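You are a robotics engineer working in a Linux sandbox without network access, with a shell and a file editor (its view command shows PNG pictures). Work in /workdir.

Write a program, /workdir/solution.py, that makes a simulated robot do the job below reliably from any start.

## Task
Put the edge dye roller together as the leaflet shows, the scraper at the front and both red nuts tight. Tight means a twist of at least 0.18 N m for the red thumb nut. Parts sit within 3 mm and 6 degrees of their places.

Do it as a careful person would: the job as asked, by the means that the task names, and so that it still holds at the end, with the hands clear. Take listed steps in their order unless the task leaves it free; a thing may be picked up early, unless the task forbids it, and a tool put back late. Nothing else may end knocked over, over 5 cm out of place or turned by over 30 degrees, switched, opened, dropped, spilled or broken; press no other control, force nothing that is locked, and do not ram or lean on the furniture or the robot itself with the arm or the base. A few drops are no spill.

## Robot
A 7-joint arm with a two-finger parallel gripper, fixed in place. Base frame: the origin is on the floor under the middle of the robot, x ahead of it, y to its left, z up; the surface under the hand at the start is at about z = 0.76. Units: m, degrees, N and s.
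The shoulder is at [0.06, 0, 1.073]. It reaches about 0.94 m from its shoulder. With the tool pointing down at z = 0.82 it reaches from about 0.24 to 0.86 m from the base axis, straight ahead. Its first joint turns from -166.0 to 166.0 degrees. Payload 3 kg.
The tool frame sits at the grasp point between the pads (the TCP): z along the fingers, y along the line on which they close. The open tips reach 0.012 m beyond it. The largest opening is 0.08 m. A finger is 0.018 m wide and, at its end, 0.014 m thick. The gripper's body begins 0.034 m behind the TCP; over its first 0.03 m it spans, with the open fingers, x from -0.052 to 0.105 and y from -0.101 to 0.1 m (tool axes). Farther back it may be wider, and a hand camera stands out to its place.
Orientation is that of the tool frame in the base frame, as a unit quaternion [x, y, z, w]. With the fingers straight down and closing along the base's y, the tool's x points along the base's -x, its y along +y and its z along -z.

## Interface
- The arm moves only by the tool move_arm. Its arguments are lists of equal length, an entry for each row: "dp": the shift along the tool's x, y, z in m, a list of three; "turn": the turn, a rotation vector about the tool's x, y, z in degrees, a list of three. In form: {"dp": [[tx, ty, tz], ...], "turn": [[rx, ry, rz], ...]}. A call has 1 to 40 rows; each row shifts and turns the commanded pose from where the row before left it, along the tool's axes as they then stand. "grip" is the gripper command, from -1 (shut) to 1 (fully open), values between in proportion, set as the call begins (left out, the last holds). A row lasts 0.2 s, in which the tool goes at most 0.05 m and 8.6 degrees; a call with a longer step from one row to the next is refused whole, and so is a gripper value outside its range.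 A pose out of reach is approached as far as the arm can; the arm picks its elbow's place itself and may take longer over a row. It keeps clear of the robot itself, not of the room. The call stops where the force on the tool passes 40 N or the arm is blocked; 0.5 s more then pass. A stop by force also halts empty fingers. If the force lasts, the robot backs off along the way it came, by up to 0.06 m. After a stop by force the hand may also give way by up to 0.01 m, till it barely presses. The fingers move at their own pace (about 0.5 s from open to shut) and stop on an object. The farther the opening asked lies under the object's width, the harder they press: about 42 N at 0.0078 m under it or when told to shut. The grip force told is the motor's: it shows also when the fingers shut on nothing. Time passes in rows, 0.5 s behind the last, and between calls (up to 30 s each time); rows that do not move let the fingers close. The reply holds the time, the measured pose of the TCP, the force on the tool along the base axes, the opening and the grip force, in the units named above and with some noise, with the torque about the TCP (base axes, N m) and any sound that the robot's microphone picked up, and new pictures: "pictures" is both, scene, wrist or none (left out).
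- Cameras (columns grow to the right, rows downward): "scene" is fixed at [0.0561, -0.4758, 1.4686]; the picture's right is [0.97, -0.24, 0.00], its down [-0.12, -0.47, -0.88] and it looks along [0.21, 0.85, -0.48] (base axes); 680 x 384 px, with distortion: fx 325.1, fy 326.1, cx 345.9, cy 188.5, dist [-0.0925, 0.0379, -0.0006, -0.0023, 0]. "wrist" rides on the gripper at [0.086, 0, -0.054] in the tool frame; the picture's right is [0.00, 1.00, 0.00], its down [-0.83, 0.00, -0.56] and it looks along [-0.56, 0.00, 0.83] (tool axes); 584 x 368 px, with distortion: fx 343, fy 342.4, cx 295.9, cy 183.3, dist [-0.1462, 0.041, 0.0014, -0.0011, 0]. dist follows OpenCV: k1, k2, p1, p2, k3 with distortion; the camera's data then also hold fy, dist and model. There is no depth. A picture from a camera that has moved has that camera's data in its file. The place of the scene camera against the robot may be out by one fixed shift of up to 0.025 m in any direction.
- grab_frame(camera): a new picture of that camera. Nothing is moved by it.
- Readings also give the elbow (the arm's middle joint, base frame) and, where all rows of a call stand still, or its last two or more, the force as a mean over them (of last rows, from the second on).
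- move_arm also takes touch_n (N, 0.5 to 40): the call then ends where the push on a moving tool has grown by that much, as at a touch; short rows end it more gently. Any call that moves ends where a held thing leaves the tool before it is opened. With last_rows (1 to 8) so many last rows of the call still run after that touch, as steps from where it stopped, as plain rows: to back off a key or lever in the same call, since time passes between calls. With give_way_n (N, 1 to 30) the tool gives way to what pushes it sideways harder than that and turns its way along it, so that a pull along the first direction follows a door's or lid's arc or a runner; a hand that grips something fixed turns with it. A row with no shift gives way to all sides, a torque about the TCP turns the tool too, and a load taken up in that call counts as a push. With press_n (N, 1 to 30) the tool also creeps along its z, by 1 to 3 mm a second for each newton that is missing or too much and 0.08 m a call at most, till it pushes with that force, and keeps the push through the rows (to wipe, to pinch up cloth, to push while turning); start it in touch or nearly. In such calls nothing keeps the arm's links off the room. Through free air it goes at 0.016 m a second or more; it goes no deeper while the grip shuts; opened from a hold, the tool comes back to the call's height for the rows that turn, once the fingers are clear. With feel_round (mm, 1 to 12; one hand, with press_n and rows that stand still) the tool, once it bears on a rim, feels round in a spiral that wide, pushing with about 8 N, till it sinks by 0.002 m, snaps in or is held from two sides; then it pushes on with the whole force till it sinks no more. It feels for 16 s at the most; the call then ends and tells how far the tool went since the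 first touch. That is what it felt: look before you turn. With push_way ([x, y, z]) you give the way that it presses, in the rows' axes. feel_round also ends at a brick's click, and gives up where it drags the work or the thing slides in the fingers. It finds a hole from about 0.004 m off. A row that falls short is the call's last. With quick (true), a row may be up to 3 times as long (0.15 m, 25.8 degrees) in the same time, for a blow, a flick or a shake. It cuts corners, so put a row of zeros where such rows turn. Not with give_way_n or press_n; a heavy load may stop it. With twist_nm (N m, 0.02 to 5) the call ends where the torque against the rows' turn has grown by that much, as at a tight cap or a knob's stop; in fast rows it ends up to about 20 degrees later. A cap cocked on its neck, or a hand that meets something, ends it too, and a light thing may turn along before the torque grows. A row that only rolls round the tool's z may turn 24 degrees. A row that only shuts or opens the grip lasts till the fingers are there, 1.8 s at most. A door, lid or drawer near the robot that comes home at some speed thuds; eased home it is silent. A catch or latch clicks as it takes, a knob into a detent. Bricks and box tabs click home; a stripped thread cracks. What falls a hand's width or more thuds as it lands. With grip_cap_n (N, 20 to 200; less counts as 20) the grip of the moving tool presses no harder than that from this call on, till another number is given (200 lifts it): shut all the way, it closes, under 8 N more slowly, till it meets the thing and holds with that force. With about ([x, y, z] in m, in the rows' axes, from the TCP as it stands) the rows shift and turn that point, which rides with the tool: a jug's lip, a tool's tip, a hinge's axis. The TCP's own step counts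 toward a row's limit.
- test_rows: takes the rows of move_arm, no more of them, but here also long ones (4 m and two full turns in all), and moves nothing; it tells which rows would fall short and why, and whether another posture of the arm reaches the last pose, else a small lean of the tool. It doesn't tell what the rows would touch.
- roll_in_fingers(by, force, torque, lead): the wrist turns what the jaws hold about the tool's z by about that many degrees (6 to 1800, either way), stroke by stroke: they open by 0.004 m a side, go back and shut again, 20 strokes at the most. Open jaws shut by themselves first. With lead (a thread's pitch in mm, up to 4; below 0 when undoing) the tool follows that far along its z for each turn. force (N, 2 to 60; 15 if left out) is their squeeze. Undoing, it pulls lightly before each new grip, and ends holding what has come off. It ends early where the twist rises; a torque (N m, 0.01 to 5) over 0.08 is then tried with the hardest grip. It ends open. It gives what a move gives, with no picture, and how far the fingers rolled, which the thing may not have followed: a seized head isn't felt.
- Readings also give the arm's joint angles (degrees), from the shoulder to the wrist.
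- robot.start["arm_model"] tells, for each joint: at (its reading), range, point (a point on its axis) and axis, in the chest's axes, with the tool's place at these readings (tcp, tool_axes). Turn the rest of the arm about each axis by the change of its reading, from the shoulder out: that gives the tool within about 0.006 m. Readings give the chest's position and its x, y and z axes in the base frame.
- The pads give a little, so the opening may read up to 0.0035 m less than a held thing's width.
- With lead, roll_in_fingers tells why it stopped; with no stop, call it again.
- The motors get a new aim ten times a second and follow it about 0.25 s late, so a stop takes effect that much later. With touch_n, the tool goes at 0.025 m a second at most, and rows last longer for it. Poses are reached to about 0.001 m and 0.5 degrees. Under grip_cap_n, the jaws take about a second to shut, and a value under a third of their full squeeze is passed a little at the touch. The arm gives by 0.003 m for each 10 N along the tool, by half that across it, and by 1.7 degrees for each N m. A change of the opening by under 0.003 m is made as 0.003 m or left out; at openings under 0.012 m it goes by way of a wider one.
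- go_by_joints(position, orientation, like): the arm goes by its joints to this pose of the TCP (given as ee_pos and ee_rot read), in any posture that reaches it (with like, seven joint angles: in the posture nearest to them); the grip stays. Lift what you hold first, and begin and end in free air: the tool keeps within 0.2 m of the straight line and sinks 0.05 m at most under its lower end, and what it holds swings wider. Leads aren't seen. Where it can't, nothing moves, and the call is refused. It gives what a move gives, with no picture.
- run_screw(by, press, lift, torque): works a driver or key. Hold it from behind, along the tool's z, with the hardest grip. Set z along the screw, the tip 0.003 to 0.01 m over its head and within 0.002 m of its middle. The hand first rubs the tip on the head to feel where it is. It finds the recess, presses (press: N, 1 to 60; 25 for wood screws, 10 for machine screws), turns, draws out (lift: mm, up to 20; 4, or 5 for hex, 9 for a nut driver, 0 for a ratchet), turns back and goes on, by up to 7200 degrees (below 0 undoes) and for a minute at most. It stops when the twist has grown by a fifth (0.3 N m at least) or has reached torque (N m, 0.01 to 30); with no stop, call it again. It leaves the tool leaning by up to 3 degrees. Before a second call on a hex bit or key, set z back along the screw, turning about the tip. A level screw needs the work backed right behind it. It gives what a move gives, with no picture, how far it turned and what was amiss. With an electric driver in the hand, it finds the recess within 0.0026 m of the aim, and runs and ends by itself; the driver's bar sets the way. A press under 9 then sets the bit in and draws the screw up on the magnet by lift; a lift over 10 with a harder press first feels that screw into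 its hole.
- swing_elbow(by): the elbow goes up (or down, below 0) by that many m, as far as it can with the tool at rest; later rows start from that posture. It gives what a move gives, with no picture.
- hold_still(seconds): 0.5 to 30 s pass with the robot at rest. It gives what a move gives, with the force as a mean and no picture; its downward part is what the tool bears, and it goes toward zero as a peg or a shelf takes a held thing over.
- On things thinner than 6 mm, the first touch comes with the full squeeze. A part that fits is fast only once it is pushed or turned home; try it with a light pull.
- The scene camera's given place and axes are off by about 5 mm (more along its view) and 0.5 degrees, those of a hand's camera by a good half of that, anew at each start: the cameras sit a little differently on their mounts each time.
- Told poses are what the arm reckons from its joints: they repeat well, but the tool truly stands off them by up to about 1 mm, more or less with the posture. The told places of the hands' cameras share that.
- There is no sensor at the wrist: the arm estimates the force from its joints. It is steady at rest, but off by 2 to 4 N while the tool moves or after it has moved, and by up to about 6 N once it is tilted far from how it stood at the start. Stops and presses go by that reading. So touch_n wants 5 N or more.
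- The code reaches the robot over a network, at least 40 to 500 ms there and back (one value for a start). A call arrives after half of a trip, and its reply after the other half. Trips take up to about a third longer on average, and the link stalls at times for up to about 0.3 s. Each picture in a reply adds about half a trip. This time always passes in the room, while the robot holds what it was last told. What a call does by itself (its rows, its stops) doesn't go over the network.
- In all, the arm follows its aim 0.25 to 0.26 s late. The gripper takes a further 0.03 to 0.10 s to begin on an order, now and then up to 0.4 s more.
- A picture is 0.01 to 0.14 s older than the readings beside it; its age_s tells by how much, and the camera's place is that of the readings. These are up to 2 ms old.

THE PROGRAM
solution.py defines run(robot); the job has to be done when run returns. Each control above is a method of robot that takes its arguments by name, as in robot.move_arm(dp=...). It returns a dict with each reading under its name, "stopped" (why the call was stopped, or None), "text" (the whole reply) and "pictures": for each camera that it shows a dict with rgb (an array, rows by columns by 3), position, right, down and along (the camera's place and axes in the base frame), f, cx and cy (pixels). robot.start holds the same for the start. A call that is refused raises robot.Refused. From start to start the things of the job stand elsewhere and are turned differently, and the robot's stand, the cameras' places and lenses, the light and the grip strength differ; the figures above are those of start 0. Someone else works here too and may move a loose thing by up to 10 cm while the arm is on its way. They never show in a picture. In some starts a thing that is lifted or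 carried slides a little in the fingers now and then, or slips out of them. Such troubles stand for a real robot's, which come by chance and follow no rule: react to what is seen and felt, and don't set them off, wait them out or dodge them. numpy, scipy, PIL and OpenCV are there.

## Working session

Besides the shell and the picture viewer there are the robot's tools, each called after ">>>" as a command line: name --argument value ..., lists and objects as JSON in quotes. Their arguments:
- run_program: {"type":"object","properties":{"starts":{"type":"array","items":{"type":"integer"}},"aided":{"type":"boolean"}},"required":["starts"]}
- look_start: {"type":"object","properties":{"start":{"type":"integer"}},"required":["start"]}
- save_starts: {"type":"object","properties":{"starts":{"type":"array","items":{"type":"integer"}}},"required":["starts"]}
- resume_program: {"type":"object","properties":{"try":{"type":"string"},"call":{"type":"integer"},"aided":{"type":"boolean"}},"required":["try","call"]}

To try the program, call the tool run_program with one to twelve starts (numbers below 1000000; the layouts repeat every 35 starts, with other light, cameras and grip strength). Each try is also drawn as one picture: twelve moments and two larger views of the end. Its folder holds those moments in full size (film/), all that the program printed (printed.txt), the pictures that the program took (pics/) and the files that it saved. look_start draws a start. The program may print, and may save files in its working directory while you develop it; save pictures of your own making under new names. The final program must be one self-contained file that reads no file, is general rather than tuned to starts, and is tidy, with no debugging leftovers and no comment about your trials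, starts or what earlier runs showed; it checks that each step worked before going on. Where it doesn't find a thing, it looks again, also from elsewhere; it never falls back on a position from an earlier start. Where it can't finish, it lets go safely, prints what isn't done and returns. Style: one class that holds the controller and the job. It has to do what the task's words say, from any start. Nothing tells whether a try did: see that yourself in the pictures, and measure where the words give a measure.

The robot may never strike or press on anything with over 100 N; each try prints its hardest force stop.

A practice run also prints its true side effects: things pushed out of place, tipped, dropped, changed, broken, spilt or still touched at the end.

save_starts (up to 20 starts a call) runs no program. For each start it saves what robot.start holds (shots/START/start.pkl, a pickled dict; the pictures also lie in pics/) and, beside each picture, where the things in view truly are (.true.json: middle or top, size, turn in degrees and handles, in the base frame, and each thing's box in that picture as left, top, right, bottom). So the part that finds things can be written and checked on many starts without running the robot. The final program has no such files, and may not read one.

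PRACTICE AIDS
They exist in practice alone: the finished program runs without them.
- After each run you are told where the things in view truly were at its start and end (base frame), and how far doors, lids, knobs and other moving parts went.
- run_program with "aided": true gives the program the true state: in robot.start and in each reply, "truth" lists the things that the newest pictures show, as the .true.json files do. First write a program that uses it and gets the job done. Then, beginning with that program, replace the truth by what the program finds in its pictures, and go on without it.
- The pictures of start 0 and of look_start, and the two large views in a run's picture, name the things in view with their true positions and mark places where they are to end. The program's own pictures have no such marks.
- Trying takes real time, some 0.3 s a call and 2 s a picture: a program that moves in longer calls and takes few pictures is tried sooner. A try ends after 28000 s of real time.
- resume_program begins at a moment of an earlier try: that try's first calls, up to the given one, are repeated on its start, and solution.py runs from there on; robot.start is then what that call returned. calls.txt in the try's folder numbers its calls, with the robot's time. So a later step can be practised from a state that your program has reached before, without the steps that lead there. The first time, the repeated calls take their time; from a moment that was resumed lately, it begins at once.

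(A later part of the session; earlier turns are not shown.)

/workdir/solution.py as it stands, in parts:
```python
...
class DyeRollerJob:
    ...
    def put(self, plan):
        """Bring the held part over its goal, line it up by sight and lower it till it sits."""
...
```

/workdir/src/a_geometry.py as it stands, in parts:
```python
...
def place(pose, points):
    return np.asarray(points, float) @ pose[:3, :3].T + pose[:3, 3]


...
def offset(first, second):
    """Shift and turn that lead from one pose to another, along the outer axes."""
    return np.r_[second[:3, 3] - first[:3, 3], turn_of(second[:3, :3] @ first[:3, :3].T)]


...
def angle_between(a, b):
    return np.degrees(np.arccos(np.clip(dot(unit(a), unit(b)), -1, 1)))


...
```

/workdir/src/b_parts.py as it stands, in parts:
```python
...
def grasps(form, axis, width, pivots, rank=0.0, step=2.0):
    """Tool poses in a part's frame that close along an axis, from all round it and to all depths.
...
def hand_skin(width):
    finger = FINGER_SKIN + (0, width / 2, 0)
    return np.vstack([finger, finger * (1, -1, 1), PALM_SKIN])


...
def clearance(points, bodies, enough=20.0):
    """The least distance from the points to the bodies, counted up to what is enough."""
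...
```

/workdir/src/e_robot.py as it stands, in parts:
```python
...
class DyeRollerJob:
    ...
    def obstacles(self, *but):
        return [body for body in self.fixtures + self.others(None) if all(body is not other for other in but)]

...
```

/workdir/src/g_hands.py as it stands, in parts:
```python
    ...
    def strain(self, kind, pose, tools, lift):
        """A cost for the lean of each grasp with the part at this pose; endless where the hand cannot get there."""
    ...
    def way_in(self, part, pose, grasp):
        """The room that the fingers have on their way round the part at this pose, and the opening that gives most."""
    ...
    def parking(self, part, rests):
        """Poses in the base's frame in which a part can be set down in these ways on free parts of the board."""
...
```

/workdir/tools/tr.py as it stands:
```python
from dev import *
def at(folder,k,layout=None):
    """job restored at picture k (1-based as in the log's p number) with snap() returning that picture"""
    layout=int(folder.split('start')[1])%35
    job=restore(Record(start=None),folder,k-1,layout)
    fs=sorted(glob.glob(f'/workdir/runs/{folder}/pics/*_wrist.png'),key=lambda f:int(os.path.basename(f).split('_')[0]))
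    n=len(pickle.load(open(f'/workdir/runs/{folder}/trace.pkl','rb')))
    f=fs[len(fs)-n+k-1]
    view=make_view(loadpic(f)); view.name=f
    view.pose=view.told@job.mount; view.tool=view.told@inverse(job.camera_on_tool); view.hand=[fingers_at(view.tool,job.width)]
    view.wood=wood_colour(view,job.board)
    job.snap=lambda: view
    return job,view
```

```bash
cd /workdir/tools; export OMP_NUM_THREADS=1 OPENBLAS_NUM_THREADS=1; cat > t11.py <<'E'
from t10 import *
def per(job,part,tools,w):
    names=['hold','room','base']+[p.kind.name[:4] for p in job.parts if p is not part]
    return {n:round(float(min(clearance(place(t,hand_skin(w)),[b]) for t in tools)),1) for n,b in zip(names,job.obstacles(part)) if min(clearance(place(t,hand_skin(w)),[b]) for t in tools)<4}
def why(job,part,pose,goals,lead):
    kind=part.kind
    c,_=job.strain(kind,pose,kind.tools,50); u=np.flatnonzero(np.isfinite(c))
    tab=np.array([job.strain(kind,job.base.pose@g,kind.tools[u],lead+16)[0]+c[u]+kind.costs[u] for g in goals])
    idx=np.argwhere(np.isfinite(tab)); print(' usable',len(u),'pairs',len(idx),offset(job.board,pose))
    idx=sorted(idx,key=lambda i:tab[tuple(i)])
    for g,k in idx[:2]:
        gr=kind.grasps[u[k]]; put=job.base.pose@goals[g]@gr.tool
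        print('    c%.0f w%d'%(tab[g,k],gr.width),gr.tool[:3,3],'lean %d/%d'%(angle_between((pose@gr.tool)[:3,2],-Z),angle_between(put[:3,2],-Z)),job.way_in(part,pose,gr),per(job,part,[pose@gr.tool],gr.width+12),per(job,part,[put],gr.width+8),clearance(place(gr.tool,hand_skin(gr.width+18)),[Record(form=part.form,pose=np.eye(4))]))
if __name__=='__main__':
    job,v=at('023_start3',60)
    part=[p for p in job.parts if p.kind.name.startswith('bear') and p.seat is None][0]
    P=job.parking(part,part.kind.rests[1:])
    G=[part.kind.seats[1]@t for t in part.kind.twins]
    for p in P[::3]: why(job,part,job.base.pose@p,G,62)
E
python t11.py
```

```text
 usable 449 pairs 20 [-193.25   40.71    6.9    35.15   84.93   35.15]
    c26 w60 [-8.23  0.   27.33] lean 53/36 (0, 0) {'room': 3.8, 'base': -7.9, 'scra': 0.3, 'dye ': -1.3, 'bear': -5.6} {} 9.100000000000001
    c27 w60 [-9.4   0.   28.94] lean 53/36 (0, 0) {'base': -7.6, 'scra': 0.5, 'dye ': -0.0, 'bear': -4.3} {} 9.100000000000001
 usable 447 pairs 20 [-171.35   18.81    6.9   -41.79  100.82  100.82]
    c26 w60 [-8.23  0.   27.33] lean 53/36 (0, 0) {'hold': -1.5, 'room': 3.8} {} 9.100000000000001
    c27 w60 [-9.4   0.   28.94] lean 53/36 (0, 0) {'hold': -0.3} {} 9.100000000000001
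 usable 449 pairs 20 [-149.45   40.71    6.9   100.86  -41.75 -100.86]
    c26 w60 [-8.23  0.   27.33] lean 53/36 (0, 0) {'hold': -0.0, 'room': 3.8} {} 9.100000000000001
    c27 w60 [-9.4   0.   28.94] lean 53/36 (0, 0) {'hold': -0.6} {} 9.100000000000001
 usable 445 pairs 20 [-171.35   62.61    6.9    84.92   35.2   -35.2 ]
    c26 w60 [-8.23  0.   27.33] lean 53/36 (0, 0) {'room': 3.8, 'base': -9.2, 'bear': 0.0} {} 9.100000000000001
    c27 w60 [-9.4   0.   28.94] lean 53/36 (0, 0) {'base': -9.0, 'bear': 0.0} {} 9.100000000000001
 usable 550 pairs 20 [-157.94  118.51    6.9    35.15   84.93   35.15]
    c26 w60 [-8.23  0.   27.33] lean 53/36 (0, 0) {'room': -27.2, 'base': -8.8, 'dye ': -1.4, 'bear': -6.3} {} 9.100000000000001
    c27 w60 [-9.4   0.   28.94] lean 53/36 (0, 0) {'room': -28.3, 'base': -7.6, 'dye ': -0.3, 'bear': -5.0} {} 9.100000000000001
 usable 548 pairs 20 [-136.04   96.61    6.9   -41.79  100.82  100.82]
    c26 w60 [-8.23  0.   27.33] lean 53/36 (0, 0) {'room': -27.2} {} 9.100000000000001
    c27 w60 [-9.4   0.   28.94] lean 53/36 (0, 0) {'room': -28.3} {} 9.100000000000001
 usable 550 pairs 20 [-114.14  118.51    6.9   100.86  -41.75 -100.86]
    c26 w60 [-8.23  0.   27.33] lean 53/36 (np.float64(3.794417555210316), 78) {'room': 3.8} {} 9.100000000000001
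    c27 w60 [-9.4   0.   28.94] lean 53/36 (np.float64(4.213007802919985), 78) {} {} 9.100000000000001
 usable 548 pairs 20 [-136.04  140.41    6.9    84.92   35.2   -35.2 ]
    c26 w60 [-8.23  0.   27.33] lean 53/36 (0, 0) {'room': 3.8, 'base': -9.2, 'scra': 0.0, 'dye ': -0.8, 'bear': -6.1} {} 9.100000000000001
    c27 w60 [-9.4   0.   28.94] lean 53/36 (0, 0) {'base': -9.0, 'scra': 1.2, 'dye ': -1.3, 'bear': -6.7} {} 9.100000000000001
 usable 540 pairs 20 [-200.41  189.2     6.9    35.15   84.93   35.15]
    c26 w60 [-8.23  0.   27.33] lean 53/36 (0, 0) {'room': -28.4} {} 9.100000000000001
    c27 w60 [-9.4   0.   28.94] lean 53/36 (0, 0) {'room': -28.3} {} 9.100000000000001
 usable 539 pairs 8 [-178.51  167.3     6.9   -41.79  100.82  100.82]
    c28 w60 [-10.71   0.    27.89] lean 47/41 (0, 0) {'room': -28.7} {'fenc': -1.3} 9.100000000000001
    c29 w60 [-8.92  0.   38.03] lean 41/48 (0, 0) {'room': -28.7} {'fenc': -1.5} 9.100000000000001
 usable 539 pairs 20 [-156.61  189.2     6.9   100.86  -41.75 -100.86]
    c26 w60 [-8.23  0.   27.33] lean 53/36 (0, 0) {'hold': -1.5, 'room': 3.8} {} 9.100000000000001
    c27 w60 [-9.4   0.   28.94] lean 53/36 (0, 0) {'hold': -1.6} {} 9.100000000000001
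 usable 542 pairs 20 [-178.51  211.1     6.9    84.92   35.2   -35.2 ]
    c26 w60 [-8.23  0.   27.33] lean 53/36 (0, 0) {'hold': -1.5, 'room': 3.8} {} 9.100000000000001
    c27 w60 [-9.4   0.   28.94] lean 53/36 (0, 0) {'hold': -1.6} {} 9.100000000000001
 usable 491 pairs 12 [ -27.6  -132.79    6.9    12.43   94.64   58.09]
    c28 w60 [-10.71   0.    27.89] lean 47/41 (0, 0) {'hold': -3.8, 'base': -6.8, 'roll': -7.6, 'scra': -1.4, 'dye ': -1.4} {'fenc': -1.3} 9.100000000000001
    c29 w60 [-8.92  0.   38.03] lean 41/48 (0, 0) {'hold': -4.0, 'room': 3.9, 'base': -5.8, 'roll': -3.5, 'scra': -1.4, 'dye ': -1.5} {'fenc': -1.5} 9.100000000000001
 usable 544 pairs 20 [  10.33 -132.79    6.9    95.47  -73.22 -119.29]
    c26 w60 [-8.23  0.   27.33] lean 53/36 (0, 0) {'room': 3.8, 'base': -9.2, 'scra': -1.1, 'dye ': -1.4, 'bear': -5.5} {} 9.100000000000001
    c27 w60 [-9.4   0.   28.94] lean 53/36 (0, 0) {'base': -9.0, 'scra': -1.3, 'dye ': -1.4, 'bear': -6.3} {} 9.100000000000001
 usable 472 pairs 20 [ -8.63 -99.94   6.9   84.92  35.2  -35.2 ]
    c26 w60 [-8.23  0.   27.33] lean 53/36 (0, 0) {'hold': -3.3, 'room': 3.8, 'roll': -8.0} {} 9.100000000000001
    c27 w60 [-9.4   0.   28.94] lean 53/36 (0, 0) {'hold': -3.8, 'roll': -7.6} {} 9.100000000000001
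```

```bash
cd /workdir && ls src tools && wc -l src/*.py && cat build.sh
```

```text
src:
a_geometry.py
b_parts.py
c_vision.py
d_search.py
e_robot.py
f_find.py
g_hands.py
h_nuts.py
z_run.py
zz_dev.py

tools:
bundle.py
col.py
det.py
det2.py
det3.py
dev.py
dims.py
lay.py
mont.py
ortho.py
plan.py
prof.py
sheet.py
sub.py
t1.py
t10.py
t11.py
t2.py
t3.py
t4.py
t5.py
t6.py
t7.py
t8.py
t9.py
tr.py
  205 src/a_geometry.py
  175 src/b_parts.py
  152 src/c_vision.py
  176 src/d_search.py
  275 src/e_robot.py
   78 src/f_find.py
  192 src/g_hands.py
   65 src/h_nuts.py
  137 src/z_run.py
   61 src/zz_dev.py
 1516 total
cat /workdir/src/*.py $1 > /workdir/solution.py
```

```bash
cd /workdir && cat src/a_geometry.py src/b_parts.py
```

```text
from itertools import product
from types import SimpleNamespace as Record

import cv2
import numpy as np
from scipy.spatial.transform import Rotation

X, Y, Z = np.eye(3)


# ---------------------------------------------------------------- poses

def shift(x=0.0, y=0.0, z=0.0):
    pose = np.eye(4)
    pose[:3, 3] = x, y, z
    return pose


def spin(axis, degrees):
    pose = np.eye(4)
    pose[:3, :3] = Rotation.from_rotvec(np.radians(degrees) * np.asarray(axis, float)).as_matrix()
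    return pose


def spin_about(point, axis, degrees):
    return shift(*point) @ spin(axis, degrees) @ shift(*-np.asarray(point, float))


def inverse(pose):
    back = np.eye(4)
    back[:3, :3] = pose[:3, :3].T
    back[:3, 3] = -pose[:3, :3].T @ pose[:3, 3]
    return back


def place(pose, points):
    return np.asarray(points, float) @ pose[:3, :3].T + pose[:3, 3]


def place_all(poses, points):
    return points @ poses[:, :3, :3].transpose(0, 2, 1) + poses[:, None, :3, 3]


def unit(vector):
    return vector / np.maximum(np.linalg.norm(vector, axis=-1, keepdims=True), 1e-9)


def turn_of(matrix):
    """The rotation vector, in degrees."""
    return np.degrees(Rotation.from_matrix(matrix[:3, :3]).as_rotvec())


def offset(first, second):
    """Shift and turn that lead from one pose to another, along the outer axes."""
    return np.r_[second[:3, 3] - first[:3, 3], turn_of(second[:3, :3] @ first[:3, :3].T)]


def nudged(pose, step):
    """The pose after a shift and a turn about its origin, along the outer axes."""
    new = spin(step[3:], 1.0) @ pose
    new[:3, 3] = pose[:3, 3] + step[:3]
    return new


def raised(pose, height):
    return shift(0, 0, height) @ pose


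def levelled(pose):
    return shift(*pose[:3, 3]) @ spin(Z, np.degrees(np.arctan2(pose[1, 0], pose[0, 0])))


def dot(a, b):
    return (a * b).sum(-1)


def angle_between(a, b):
    return np.degrees(np.arccos(np.clip(dot(unit(a), unit(b)), -1, 1)))


def swing(pose, way):
    """The least turn that points a pose's z axis that way."""
    return unit(np.cross(pose[:3, 2], way)) * angle_between(pose[:3, 2], way)


def wrap(degrees):
    return (degrees + 180.0) % 360.0 - 180.0


# ---------------------------------------------------------------- shapes

def box(x0, x1, y0, y1, z0, z1):
    """A solid as one row: middle, half sizes, and which axes are round."""
    low, high = np.array([x0, y0, z0], float), np.array([x1, y1, z1], float)
    return np.r_[(low + high) / 2, abs(high - low) / 2, 0, 0, 0]


def post(x, y, radius, z0, z1):
    return np.array([x, y, (z0 + z1) / 2, radius, radius, abs(z1 - z0) / 2, 1, 1, 0])


def axle(radius, x0, x1):
    return np.array([(x0 + x1) / 2, 0, 0, abs(x1 - x0) / 2, radius, radius, 0, 1, 1])


def distance(solids, points):
    """Signed distance from each point to the nearest solid."""
    if not len(solids):
        return np.full(len(points), 1e6)
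    middle, half, bent = solids.T.reshape(3, 3, -1, 1)
    away = abs(points.T.copy()[:, None] - middle)
    gap = np.where(bent > 0, np.sqrt((away * away * bent).sum(0)), away) - half
    outside = np.sqrt((np.maximum(gap, 0) ** 2 * (1 - bent / 2)).sum(0))
    return (outside + np.minimum(gap.max(0), 0)).min(0)


def blocked(solids, points, eye, grow):
    """Whether a solid, grown by so much, lies between each point and the eye."""
    middle, half, bent = solids.T.reshape(3, 3, -1, 1)
    half, start, ray = half + grow, points.T.copy()[:, None] - middle, (eye - points).T.copy()[:, None]
    ray = np.where(abs(ray) < 1e-6, 1e-6, ray)
    one, two = (-half - start) / ray, (half - start) / ray
    enter, leave = np.minimum(one, two).max(0), np.maximum(one, two).min(0)
    a = np.maximum((ray * ray * bent).sum(0), 1e-9)
    b = (ray * start * bent).sum(0)
    c = (start * start * bent).sum(0) - (half * bent).max(0) ** 2
    square = b * b - a * c
    root = np.sqrt(np.maximum(square, 0))
    is_round = bent.any(0)
    enter = np.where(is_round, np.maximum(enter, (-b - root) / a), enter)
    leave = np.where(is_round, np.minimum(leave, (-b + root) / a), leave)
    return ((np.maximum(enter, 0) < np.minimum(leave, 1)) & (~is_round | (square > 0))).any(0)


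def spread(half, step):
    count = max(1, int(round(2 * half / step)))
    return (np.arange(count) + 0.5) / count * 2 - 1


def rims(solid, step):
    """Points along the edges of one solid: place, direction and the two faces' normals."""
    middle, half, bent = solid[:3], solid[3:6], solid[6:]
    rows = []
    for k in range(3):
        along, u, v = np.roll(np.eye(3), -k, axis=0)
        if not bent.any():
            for i, j, s in product((-1, 1), (-1, 1), spread(half[k], step)):
                rows.append([middle + half * (s * along + i * u + j * v), along, i * u, j * v])
        elif not bent[k]:
            for i, s in product((-1, 1), np.pi * spread(max(np.pi * (half @ u), 6 * step), step)):
                out = np.cos(s) * u + np.sin(s) * v
                rows.append([middle + half * (i * along + out), np.cross(along, out), i * along, out])
    return rows


def skin(solid, step):
    """Points all over the surface of one solid."""
    middle, half, bent = solid[:3], solid[3:6], solid[6:]
    grid = np.array(list(product(*[np.linspace(-1, 1, int(np.ceil(2 * h / step)) + 1) for h in half])))
    grid = grid[abs(grid).max(1) > 0.999]
    if bent.any():
        scale = abs(grid * bent).max(1) / np.maximum(np.linalg.norm(grid * bent, axis=1), 1e-9)
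        grid = np.where(bent > 0, grid * scale[:, None], grid)
    return middle + half * grid


def shape(solids, holes=(), blunt=(), step=2.0):
    """A body made of solids, with its sharp edges (none inside the blunt zones), its skin and points under that."""
    solids, holes, blunt = (np.reshape(s, (-1, 9)) for s in (solids, holes, blunt))
    rows = np.array([row for solid in [*solids, *holes] for row in rims(solid, step)])
    filled = 0
    for i, j in product((-0.2, 0.2), repeat=2):
        probe = rows[:, 0] + i * rows[:, 2] + j * rows[:, 3]
        filled = filled + ((distance(solids, probe) < 0) & (distance(holes, probe) > 0))
    rows = rows[(filled % 2 == 1) & (distance(blunt, rows[:, 0]) > 0)]
    rows = rows[np.sort(np.unique(np.round(rows[:, 0], 1), axis=0, return_index=True)[1])]
    points = np.vstack([skin(solid, 2 * step) for solid in solids])
    points = points[distance(solids, points) > -0.1]
    core = np.vstack([skin(np.r_[s[:3], np.maximum(s[3:6] - 2.5, 0.1), s[6:]], 2 * step) for s in solids])
    middle = (points.min(0) + points.max(0)) / 2
    return Record(solids=solids, blunt=blunt, edges=rows[:, 0], ways=rows[:, 1], faces=rows[:, 2:], step=step,
                  skin=points, core=core[distance(holes, core) > 1.5], middle=middle,
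                  radius=np.linalg.norm(points - middle, axis=1).max())


def outline(form, eye):
    """The edges of a shape and the flanks of its round solids: points, directions, and faces turned to the eye."""
    points, ways = [form.edges], [form.ways]
    facing = (dot(form.faces, (eye - form.edges)[:, None]) > 0).sum(1)
    for solid in form.solids[form.solids[:, 6:].any(1)]:
        middle, half, bent = solid[:3], solid[3:6], solid[6:]
        along, radius, toward = 1 - bent, (half * bent).max(), (eye - middle) * bent
        if np.linalg.norm(toward) > 1.5 * radius:
            cos = radius / np.linalg.norm(toward)
            run = spread(half @ along, form.step)[:, None] * half * along
            for side in (-1, 1):
                out = cos * unit(toward) + side * np.sqrt(1 - cos * cos) * np.cross(along, unit(toward))
                flank = middle + radius * out + run
                flank = flank[distance(form.blunt, flank) > 0]
                points.append(flank)
                ways.append(np.tile(along, (len(flank), 1)))
                facing = np.r_[facing, np.ones(len(flank))]
    return np.vstack(points), np.vstack(ways), facing


# ---------------------------------------------------------------- the kit (mm)

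SIDES = (-1, 1)
BASE = shape([box(-74.2, 74.2, -54.3, 54.3, 0, 19.3), box(-72, 72, -52, 52, 19, 19.8),
              *[box(-32.5, 32.5, 39 * s, 42.4 * s, 19.8, 24.6) for s in SIDES],
              *[box(29.2 * s, 32.5 * s, -39, 39, 19.8, 24.6) for s in SIDES],
              *[post(42 * s, 20, 2.85, 19.8, 81.5) for s in SIDES], *[post(42 * s, 20, 2, 80, 82.3) for s in SIDES],
              *[post(42 * s, -20, 2.4, 19.8, 39.5) for s in SIDES], *[post(42 * s, -20, 2, 39, 40.1) for s in SIDES]],
             blunt=[box(-80, 80, -60, 60, -1, 4), box(-50, 50, 10, 30, 80, 82), box(-50, 50, -30, -10, 38, 39.8),
                    *[box(70 * s, 73 * s, -53, 53, 18, 21) for s in SIDES],
                    *[box(-73, 73, 50 * s, 53 * s, 18, 21) for s in SIDES]], step=2.5)
TANK = shape([box(-28, 28, -38, 38, 1.5, 3.5), box(-26.5, 26.5, -36.5, 36.5, 0, 2),
              *[box(25 * s, 28 * s, -38, 38, 3, 30) for s in SIDES],
              *[box(-25, 25, 35 * s, 38 * s, 3, 30) for s in SIDES],
              *[box(20.2 * s, 25 * s, y - 1, y + 1, 3, 30) for s in SIDES for y in (-28.5, -20.3)]],
             blunt=[box(-24.5, 24.5, -33, -18, 0, 27), box(-27, 27, -37, 37, -1, 2)])
SCRAPER = shape([box(-24, 24, -1.5, 1.5, 0, 38)])
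BLOCK = shape([box(-6.9, 6.9, -29.9, 29.9, 0, 33), *[box(-6.9, 6.9, 3.5 * s, 29.9 * s, 32, 43.8) for s in SIDES]],
              holes=[post(0, 20 * s, 3.45, 0, 43.8) for s in SIDES], blunt=[box(-8, 8, -6, 6, 40, 45)])
ROLLER = shape([axle(21.85, -8, 8), axle(4.95, -32.2, 32.2), axle(2.85, -50, 50)])
PLATE = shape([*[box(10.3 * s, 54.9 * s, -30, 30, 0, 3.9) for s in SIDES],
               *[box(-11, 11, 22.4 * s, 30 * s, 0, 3.9) for s in SIDES], box(12.4, 23.4, -29.8, 29.8, 3, 15.7)],
              holes=[post(42 * s, 20, 3.6, 0, 3.9) for s in SIDES])
NUT = shape([post(0, 0, 13.8, 14.1, 24.9), post(0, 0, 6.8, 0, 15)], holes=[post(0, 0, 3.1, 0, 24.9)], step=1.5)


# In the base's frame: x along the board, y away from the lettered front, z up from the board's top.
BOARD = box(-310, 310, -135, 75, -9, 0)
BENCH_TOP = -9.0
SPOTS = np.array(list(product(np.arange(-372.0, 340, 3), np.arange(-171.0, 110, 3))))
BENCH_HEIGHT = 760.0
APPROACH = 40.0
RELEASE = 8.0
NUT_OPENING = 37.6
PLATE_TOP = 68.0
THREAD = 6.0
PITCH = 1.0
TWIST = 0.22
NUT_GRIP = 30
CHEST = np.array([0, 0, 1.073])
HOLDERS = shape([*[box(-288, -232, -90 + 2 * s, -90 + 7 * s, 0, 12) for s in SIDES],
                 *[box(170 + 36 * i, 170 + 44 * i, -85 + 3.5 * j, -85 + 12 * j, 0, 28) for i in SIDES for j in SIDES],
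                 *[box(170 + 36 * i, 170 + 44 * i, -90, -80, 0, 22) for i in SIDES]])
# The tops of board and bench are set 3 mm low here, since the fingertips may go down till they touch them.
ROOM = Record(middle=np.zeros(3), radius=2000.0, solids=np.array([
    box(-310, 310, -135, 75, -20, -3), box(-900, 900, -175, 900, -60, BENCH_TOP - 3),
    box(-900, -90, 95, 900, BENCH_TOP, 50), box(-90, 900, 130, 900, BENCH_TOP, 28),
    box(340, 900, -110, 200, BENCH_TOP, 265)]))

# Shares of an outline that a picture bears out.
SURE, LIKELY, CHANCE = 0.55, 0.45, 0.3

# Colours as ranges of log red/green, log blue/green and log brightness, each less that of the board's wood.
USUAL_WOOD = np.array([0.05, -0.19, -0.45])
WOOD = [(-0.1, 0.14), (-0.16, 0.09), (-0.7, 0.6)]
GREEN = [(-0.8, -0.24), (-0.02, 0.25), (-1.1, 0.3)]


def resting(form, turn=np.eye(4), period=360):
    """A way to lie on a flat top, and the turn about the vertical after which it looks the same."""
    middle = place(turn, form.middle)
    return shift(-middle[0], -middle[1], -place(turn, form.skin)[:, 2].min()) @ turn, period


def grasps(form, axis, width, pivots, rank=0.0, step=2.0):
    """Tool poses in a part's frame that close along an axis, from all round it and to all depths.

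    The deeper and the more centrally the pads hold the part, the lower is a grasp's cost."""
    start = Y if abs(axis @ Z) > 0.5 else -Z
    frame = np.eye(4)
    frame[:3, :3] = np.c_[np.cross(axis, start), axis, start]
    leans = np.array([spin(axis, lean) @ frame for lean in range(0, 360, 6)])
    backs = np.array([shift(0, 0, -back) for back in np.arange(-10, 21, step)])
    tools = np.concatenate([(shift(*pivot) @ leans[:, None] @ backs).reshape(-1, 4, 4) for pivot in pivots])
    pad = np.array(list(product(np.arange(-8.5, 9, 1.7), [width / 2 - 1.2], np.arange(-9.5, 12, 1.5))))
    holds = np.all([distance(form.solids, place_all(tools, pad * (1, s, 1)).reshape(-1, 3)) < 0 for s in SIDES], 0)
    holds = holds.reshape(len(tools), -1)
    area, depth = 2.5 * holds.sum(1), (holds * (12 - pad[:, 2])).max(1)
    askew = np.linalg.norm(np.cross(form.middle - tools[:, :3, 3], tools[:, :3, 2]), axis=1)
    costs = rank + 150 / (depth + 3) + 150 / (area + 3) + 0.12 * askew
    return [Record(tool=tool @ half, width=width, cost=cost)
            for tool, cost in zip(tools[area > 0], costs[area > 0]) for half in HALF_TURN]


def kind_of(name, form, colour, rests, holds, twins, seats, lead, slides_home=0.0, coloured=None):
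    """A kind of part: lead is how high over its seat it first meets the others, and it may be let go slides_home short."""
    return Record(name=name, form=form, colour=colour, rests=rests, twins=twins, seats=seats, lead=lead,
                  slides_home=slides_home, coloured=form.core if coloured is None else coloured, grasps=holds,
                  tools=np.array([grasp.tool for grasp in holds]), costs=np.array([grasp.cost for grasp in holds]))


SAME, HALF_TURN = [np.eye(4)], [np.eye(4), spin(Z, 180)]
BASE_KIND = kind_of("base", BASE, GREEN, [resting(BASE)], [], SAME, [], 0)
KINDS = [
    kind_of("dye tank", TANK, [(-0.22, -0.02), (0.05, 0.26), (-0.85, 0.7)],
            [resting(TANK), resting(TANK, spin(X, 90))],
            grasps(TANK, X, 56, product([0], (0, -12, 12), [18]))
            + grasps(TANK, Y, 76, [(0, 0, 18)], 8)
            + grasps(TANK, Y, 3, [(0, 36.5, 18), (0, -36.5, 18)], 4)
            + grasps(TANK, X, 3, [(26.5 * s, 0, 18) for s in SIDES], 4),
            SAME, [shift(0, 0, 20)], 5),
    kind_of("scraper", SCRAPER, [(0.25, 1.1), (-1.3, 0.0), (-2.0, 0.4)],
            [resting(SCRAPER, period=180), resting(SCRAPER, spin(X, 90), 180)],
            grasps(SCRAPER, X, 48, product([0], [0], (8, 19, 30)), step=1.0)
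            + grasps(SCRAPER, Y, 3, product((0, -13, 13), [0], [30]), 10),
            [half @ spin_about((0, 0, 19), X, a) for half in HALF_TURN for a in (0, 180)], [shift(0, -24.4, 24.3)], 26, 9),
    kind_of("bearing block", BLOCK, [(-0.45, 0.05), (-0.06, 0.42), (-3.5, -0.6)],
            [resting(BLOCK, period=180), resting(BLOCK, spin(Y, 90))],
            grasps(BLOCK, X, 14, product([0], (-16, 0, 16), [30])) + grasps(BLOCK, Y, 60, product([0], [0], (16, 30)))
            + grasps(BLOCK, Z, 44, [(0, 0, 21.9)], 4, 1.0),
            HALF_TURN, [shift(42 * s, 0, 20) for s in SIDES], 62),
    kind_of("roller", ROLLER, [(-0.02, 0.34), (-1.8, -0.25), (-1.4, 0.6)],
            [resting(ROLLER, period=180), resting(ROLLER, spin(Y, 23))],
            grasps(ROLLER, X, 16, [(0, 0, 0)], step=1.0),
            [half @ spin(X, a) for half in HALF_TURN for a in range(0, 360, 6)], [shift(0, 0, 56)], 11,
            coloured=ROLLER.core[np.hypot(*ROLLER.core[:, 1:].T) > 12]),
    kind_of("fence plate", PLATE, [(-0.25, -0.02), (0.09, 0.33), (-0.3, 1.0)],
            [resting(PLATE)],
            grasps(PLATE, Y, 60, product((14, 18, 22), [0], [8]), step=1.0)
            + grasps(PLATE, X, 11, product([17.9], (0, -14, 14), [10]), 3),
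            SAME, [shift(0, 0, 64)], 18),
    kind_of("thumb nut", NUT, [(0.33, 1.6), (-0.2, 0.45), (-2.2, 0.5)],
            [resting(NUT, spin(X, tip), 360 if tip % 180 else 1) for tip in (0, 64, 180, 90)],
            [grasp for a in range(0, 180, 20) for grasp in grasps(NUT, spin(Z, a)[:3, 0], 27.6, [(0, 0, 19.5)], step=3.0)],
            [spin(Z, a) for a in range(0, 360, 20)], [shift(42 * s, 20, PLATE_TOP + THREAD) for s in SIDES], 8.5)]
THUMB_NUT = KINDS[-1]


def finger_solids(width):
    gap = width / 2
    return np.array([solid for s in SIDES for solid in (
        box(-9, 9, s * gap, s * (gap + 14), -6, 12), box(-10, 10, s * (gap + 3), s * (gap + 21), -18, -6),
        box(-11, 11, s * (gap + 3), s * (gap + 27), -34, -18))])


FINGER_SKIN = np.vstack([skin(solid, 4) for solid in finger_solids(0)[3:]])
PALM_SKIN = np.vstack([skin(box(-32, 32, -102, 102, -48, -34), 5), skin(box(-50, 32, -102, 102, -126, -48), 14),
                       skin(box(66, 106, -16, 16, -76, -34), 8), skin(post(0, 0, 60, -260, -126), 30)])
TIP_CORNERS = np.array([*product((-9, 9), (-16, 16), [12])])
PALM_CORNERS = np.array([*product((-32, 32), (-102, 102), [-34]), *product([-50], (-102, 102), [-48]), (106, 0, -34)])


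def hand_skin(width):
    finger = FINGER_SKIN + (0, width / 2, 0)
    return np.vstack([finger, finger * (1, -1, 1), PALM_SKIN])


def fingers_at(tool, width):
    return Record(pose=tool, form=Record(solids=finger_solids(width), middle=np.zeros(3), radius=width / 2 + 46))


def clearance(points, bodies, enough=20.0):
    """The least distance from the points to the bodies, counted up to what is enough."""
    least, points = enough, points.T.copy()
    for body in bodies:
        solids, local = body.form.solids, body.pose[:3, :3].T @ (points - body.pose[:3, 3:])
        low, high = solids[:, :3] - solids[:, 3:6] - max(least, 0), solids[:, :3] + solids[:, 3:6] + max(least, 0)
        near = ((low < local.max(1)) & (high > local.min(1))).all(1)
        if near.any():
            inside = ((local > low[near].min(0)[:, None]) & (local < high[near].max(0)[:, None])).all(0)
            least = distance(solids[near], local[:, inside].T).min(initial=least)
    return least


def tightness(room):
    """The cost of having only so much room round the hand."""
    return 20 / min(room, 8) - 2.5 if room > 1.5 else np.inf


def is_close(form, first, second):
    """Whether two poses of a part are the same, for the purposes of the job."""
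    moved = np.linalg.norm(place(first, form.middle) - place(second, form.middle))
    return moved < 2.5 and np.linalg.norm(offset(first, second)[3:]) < 5
```

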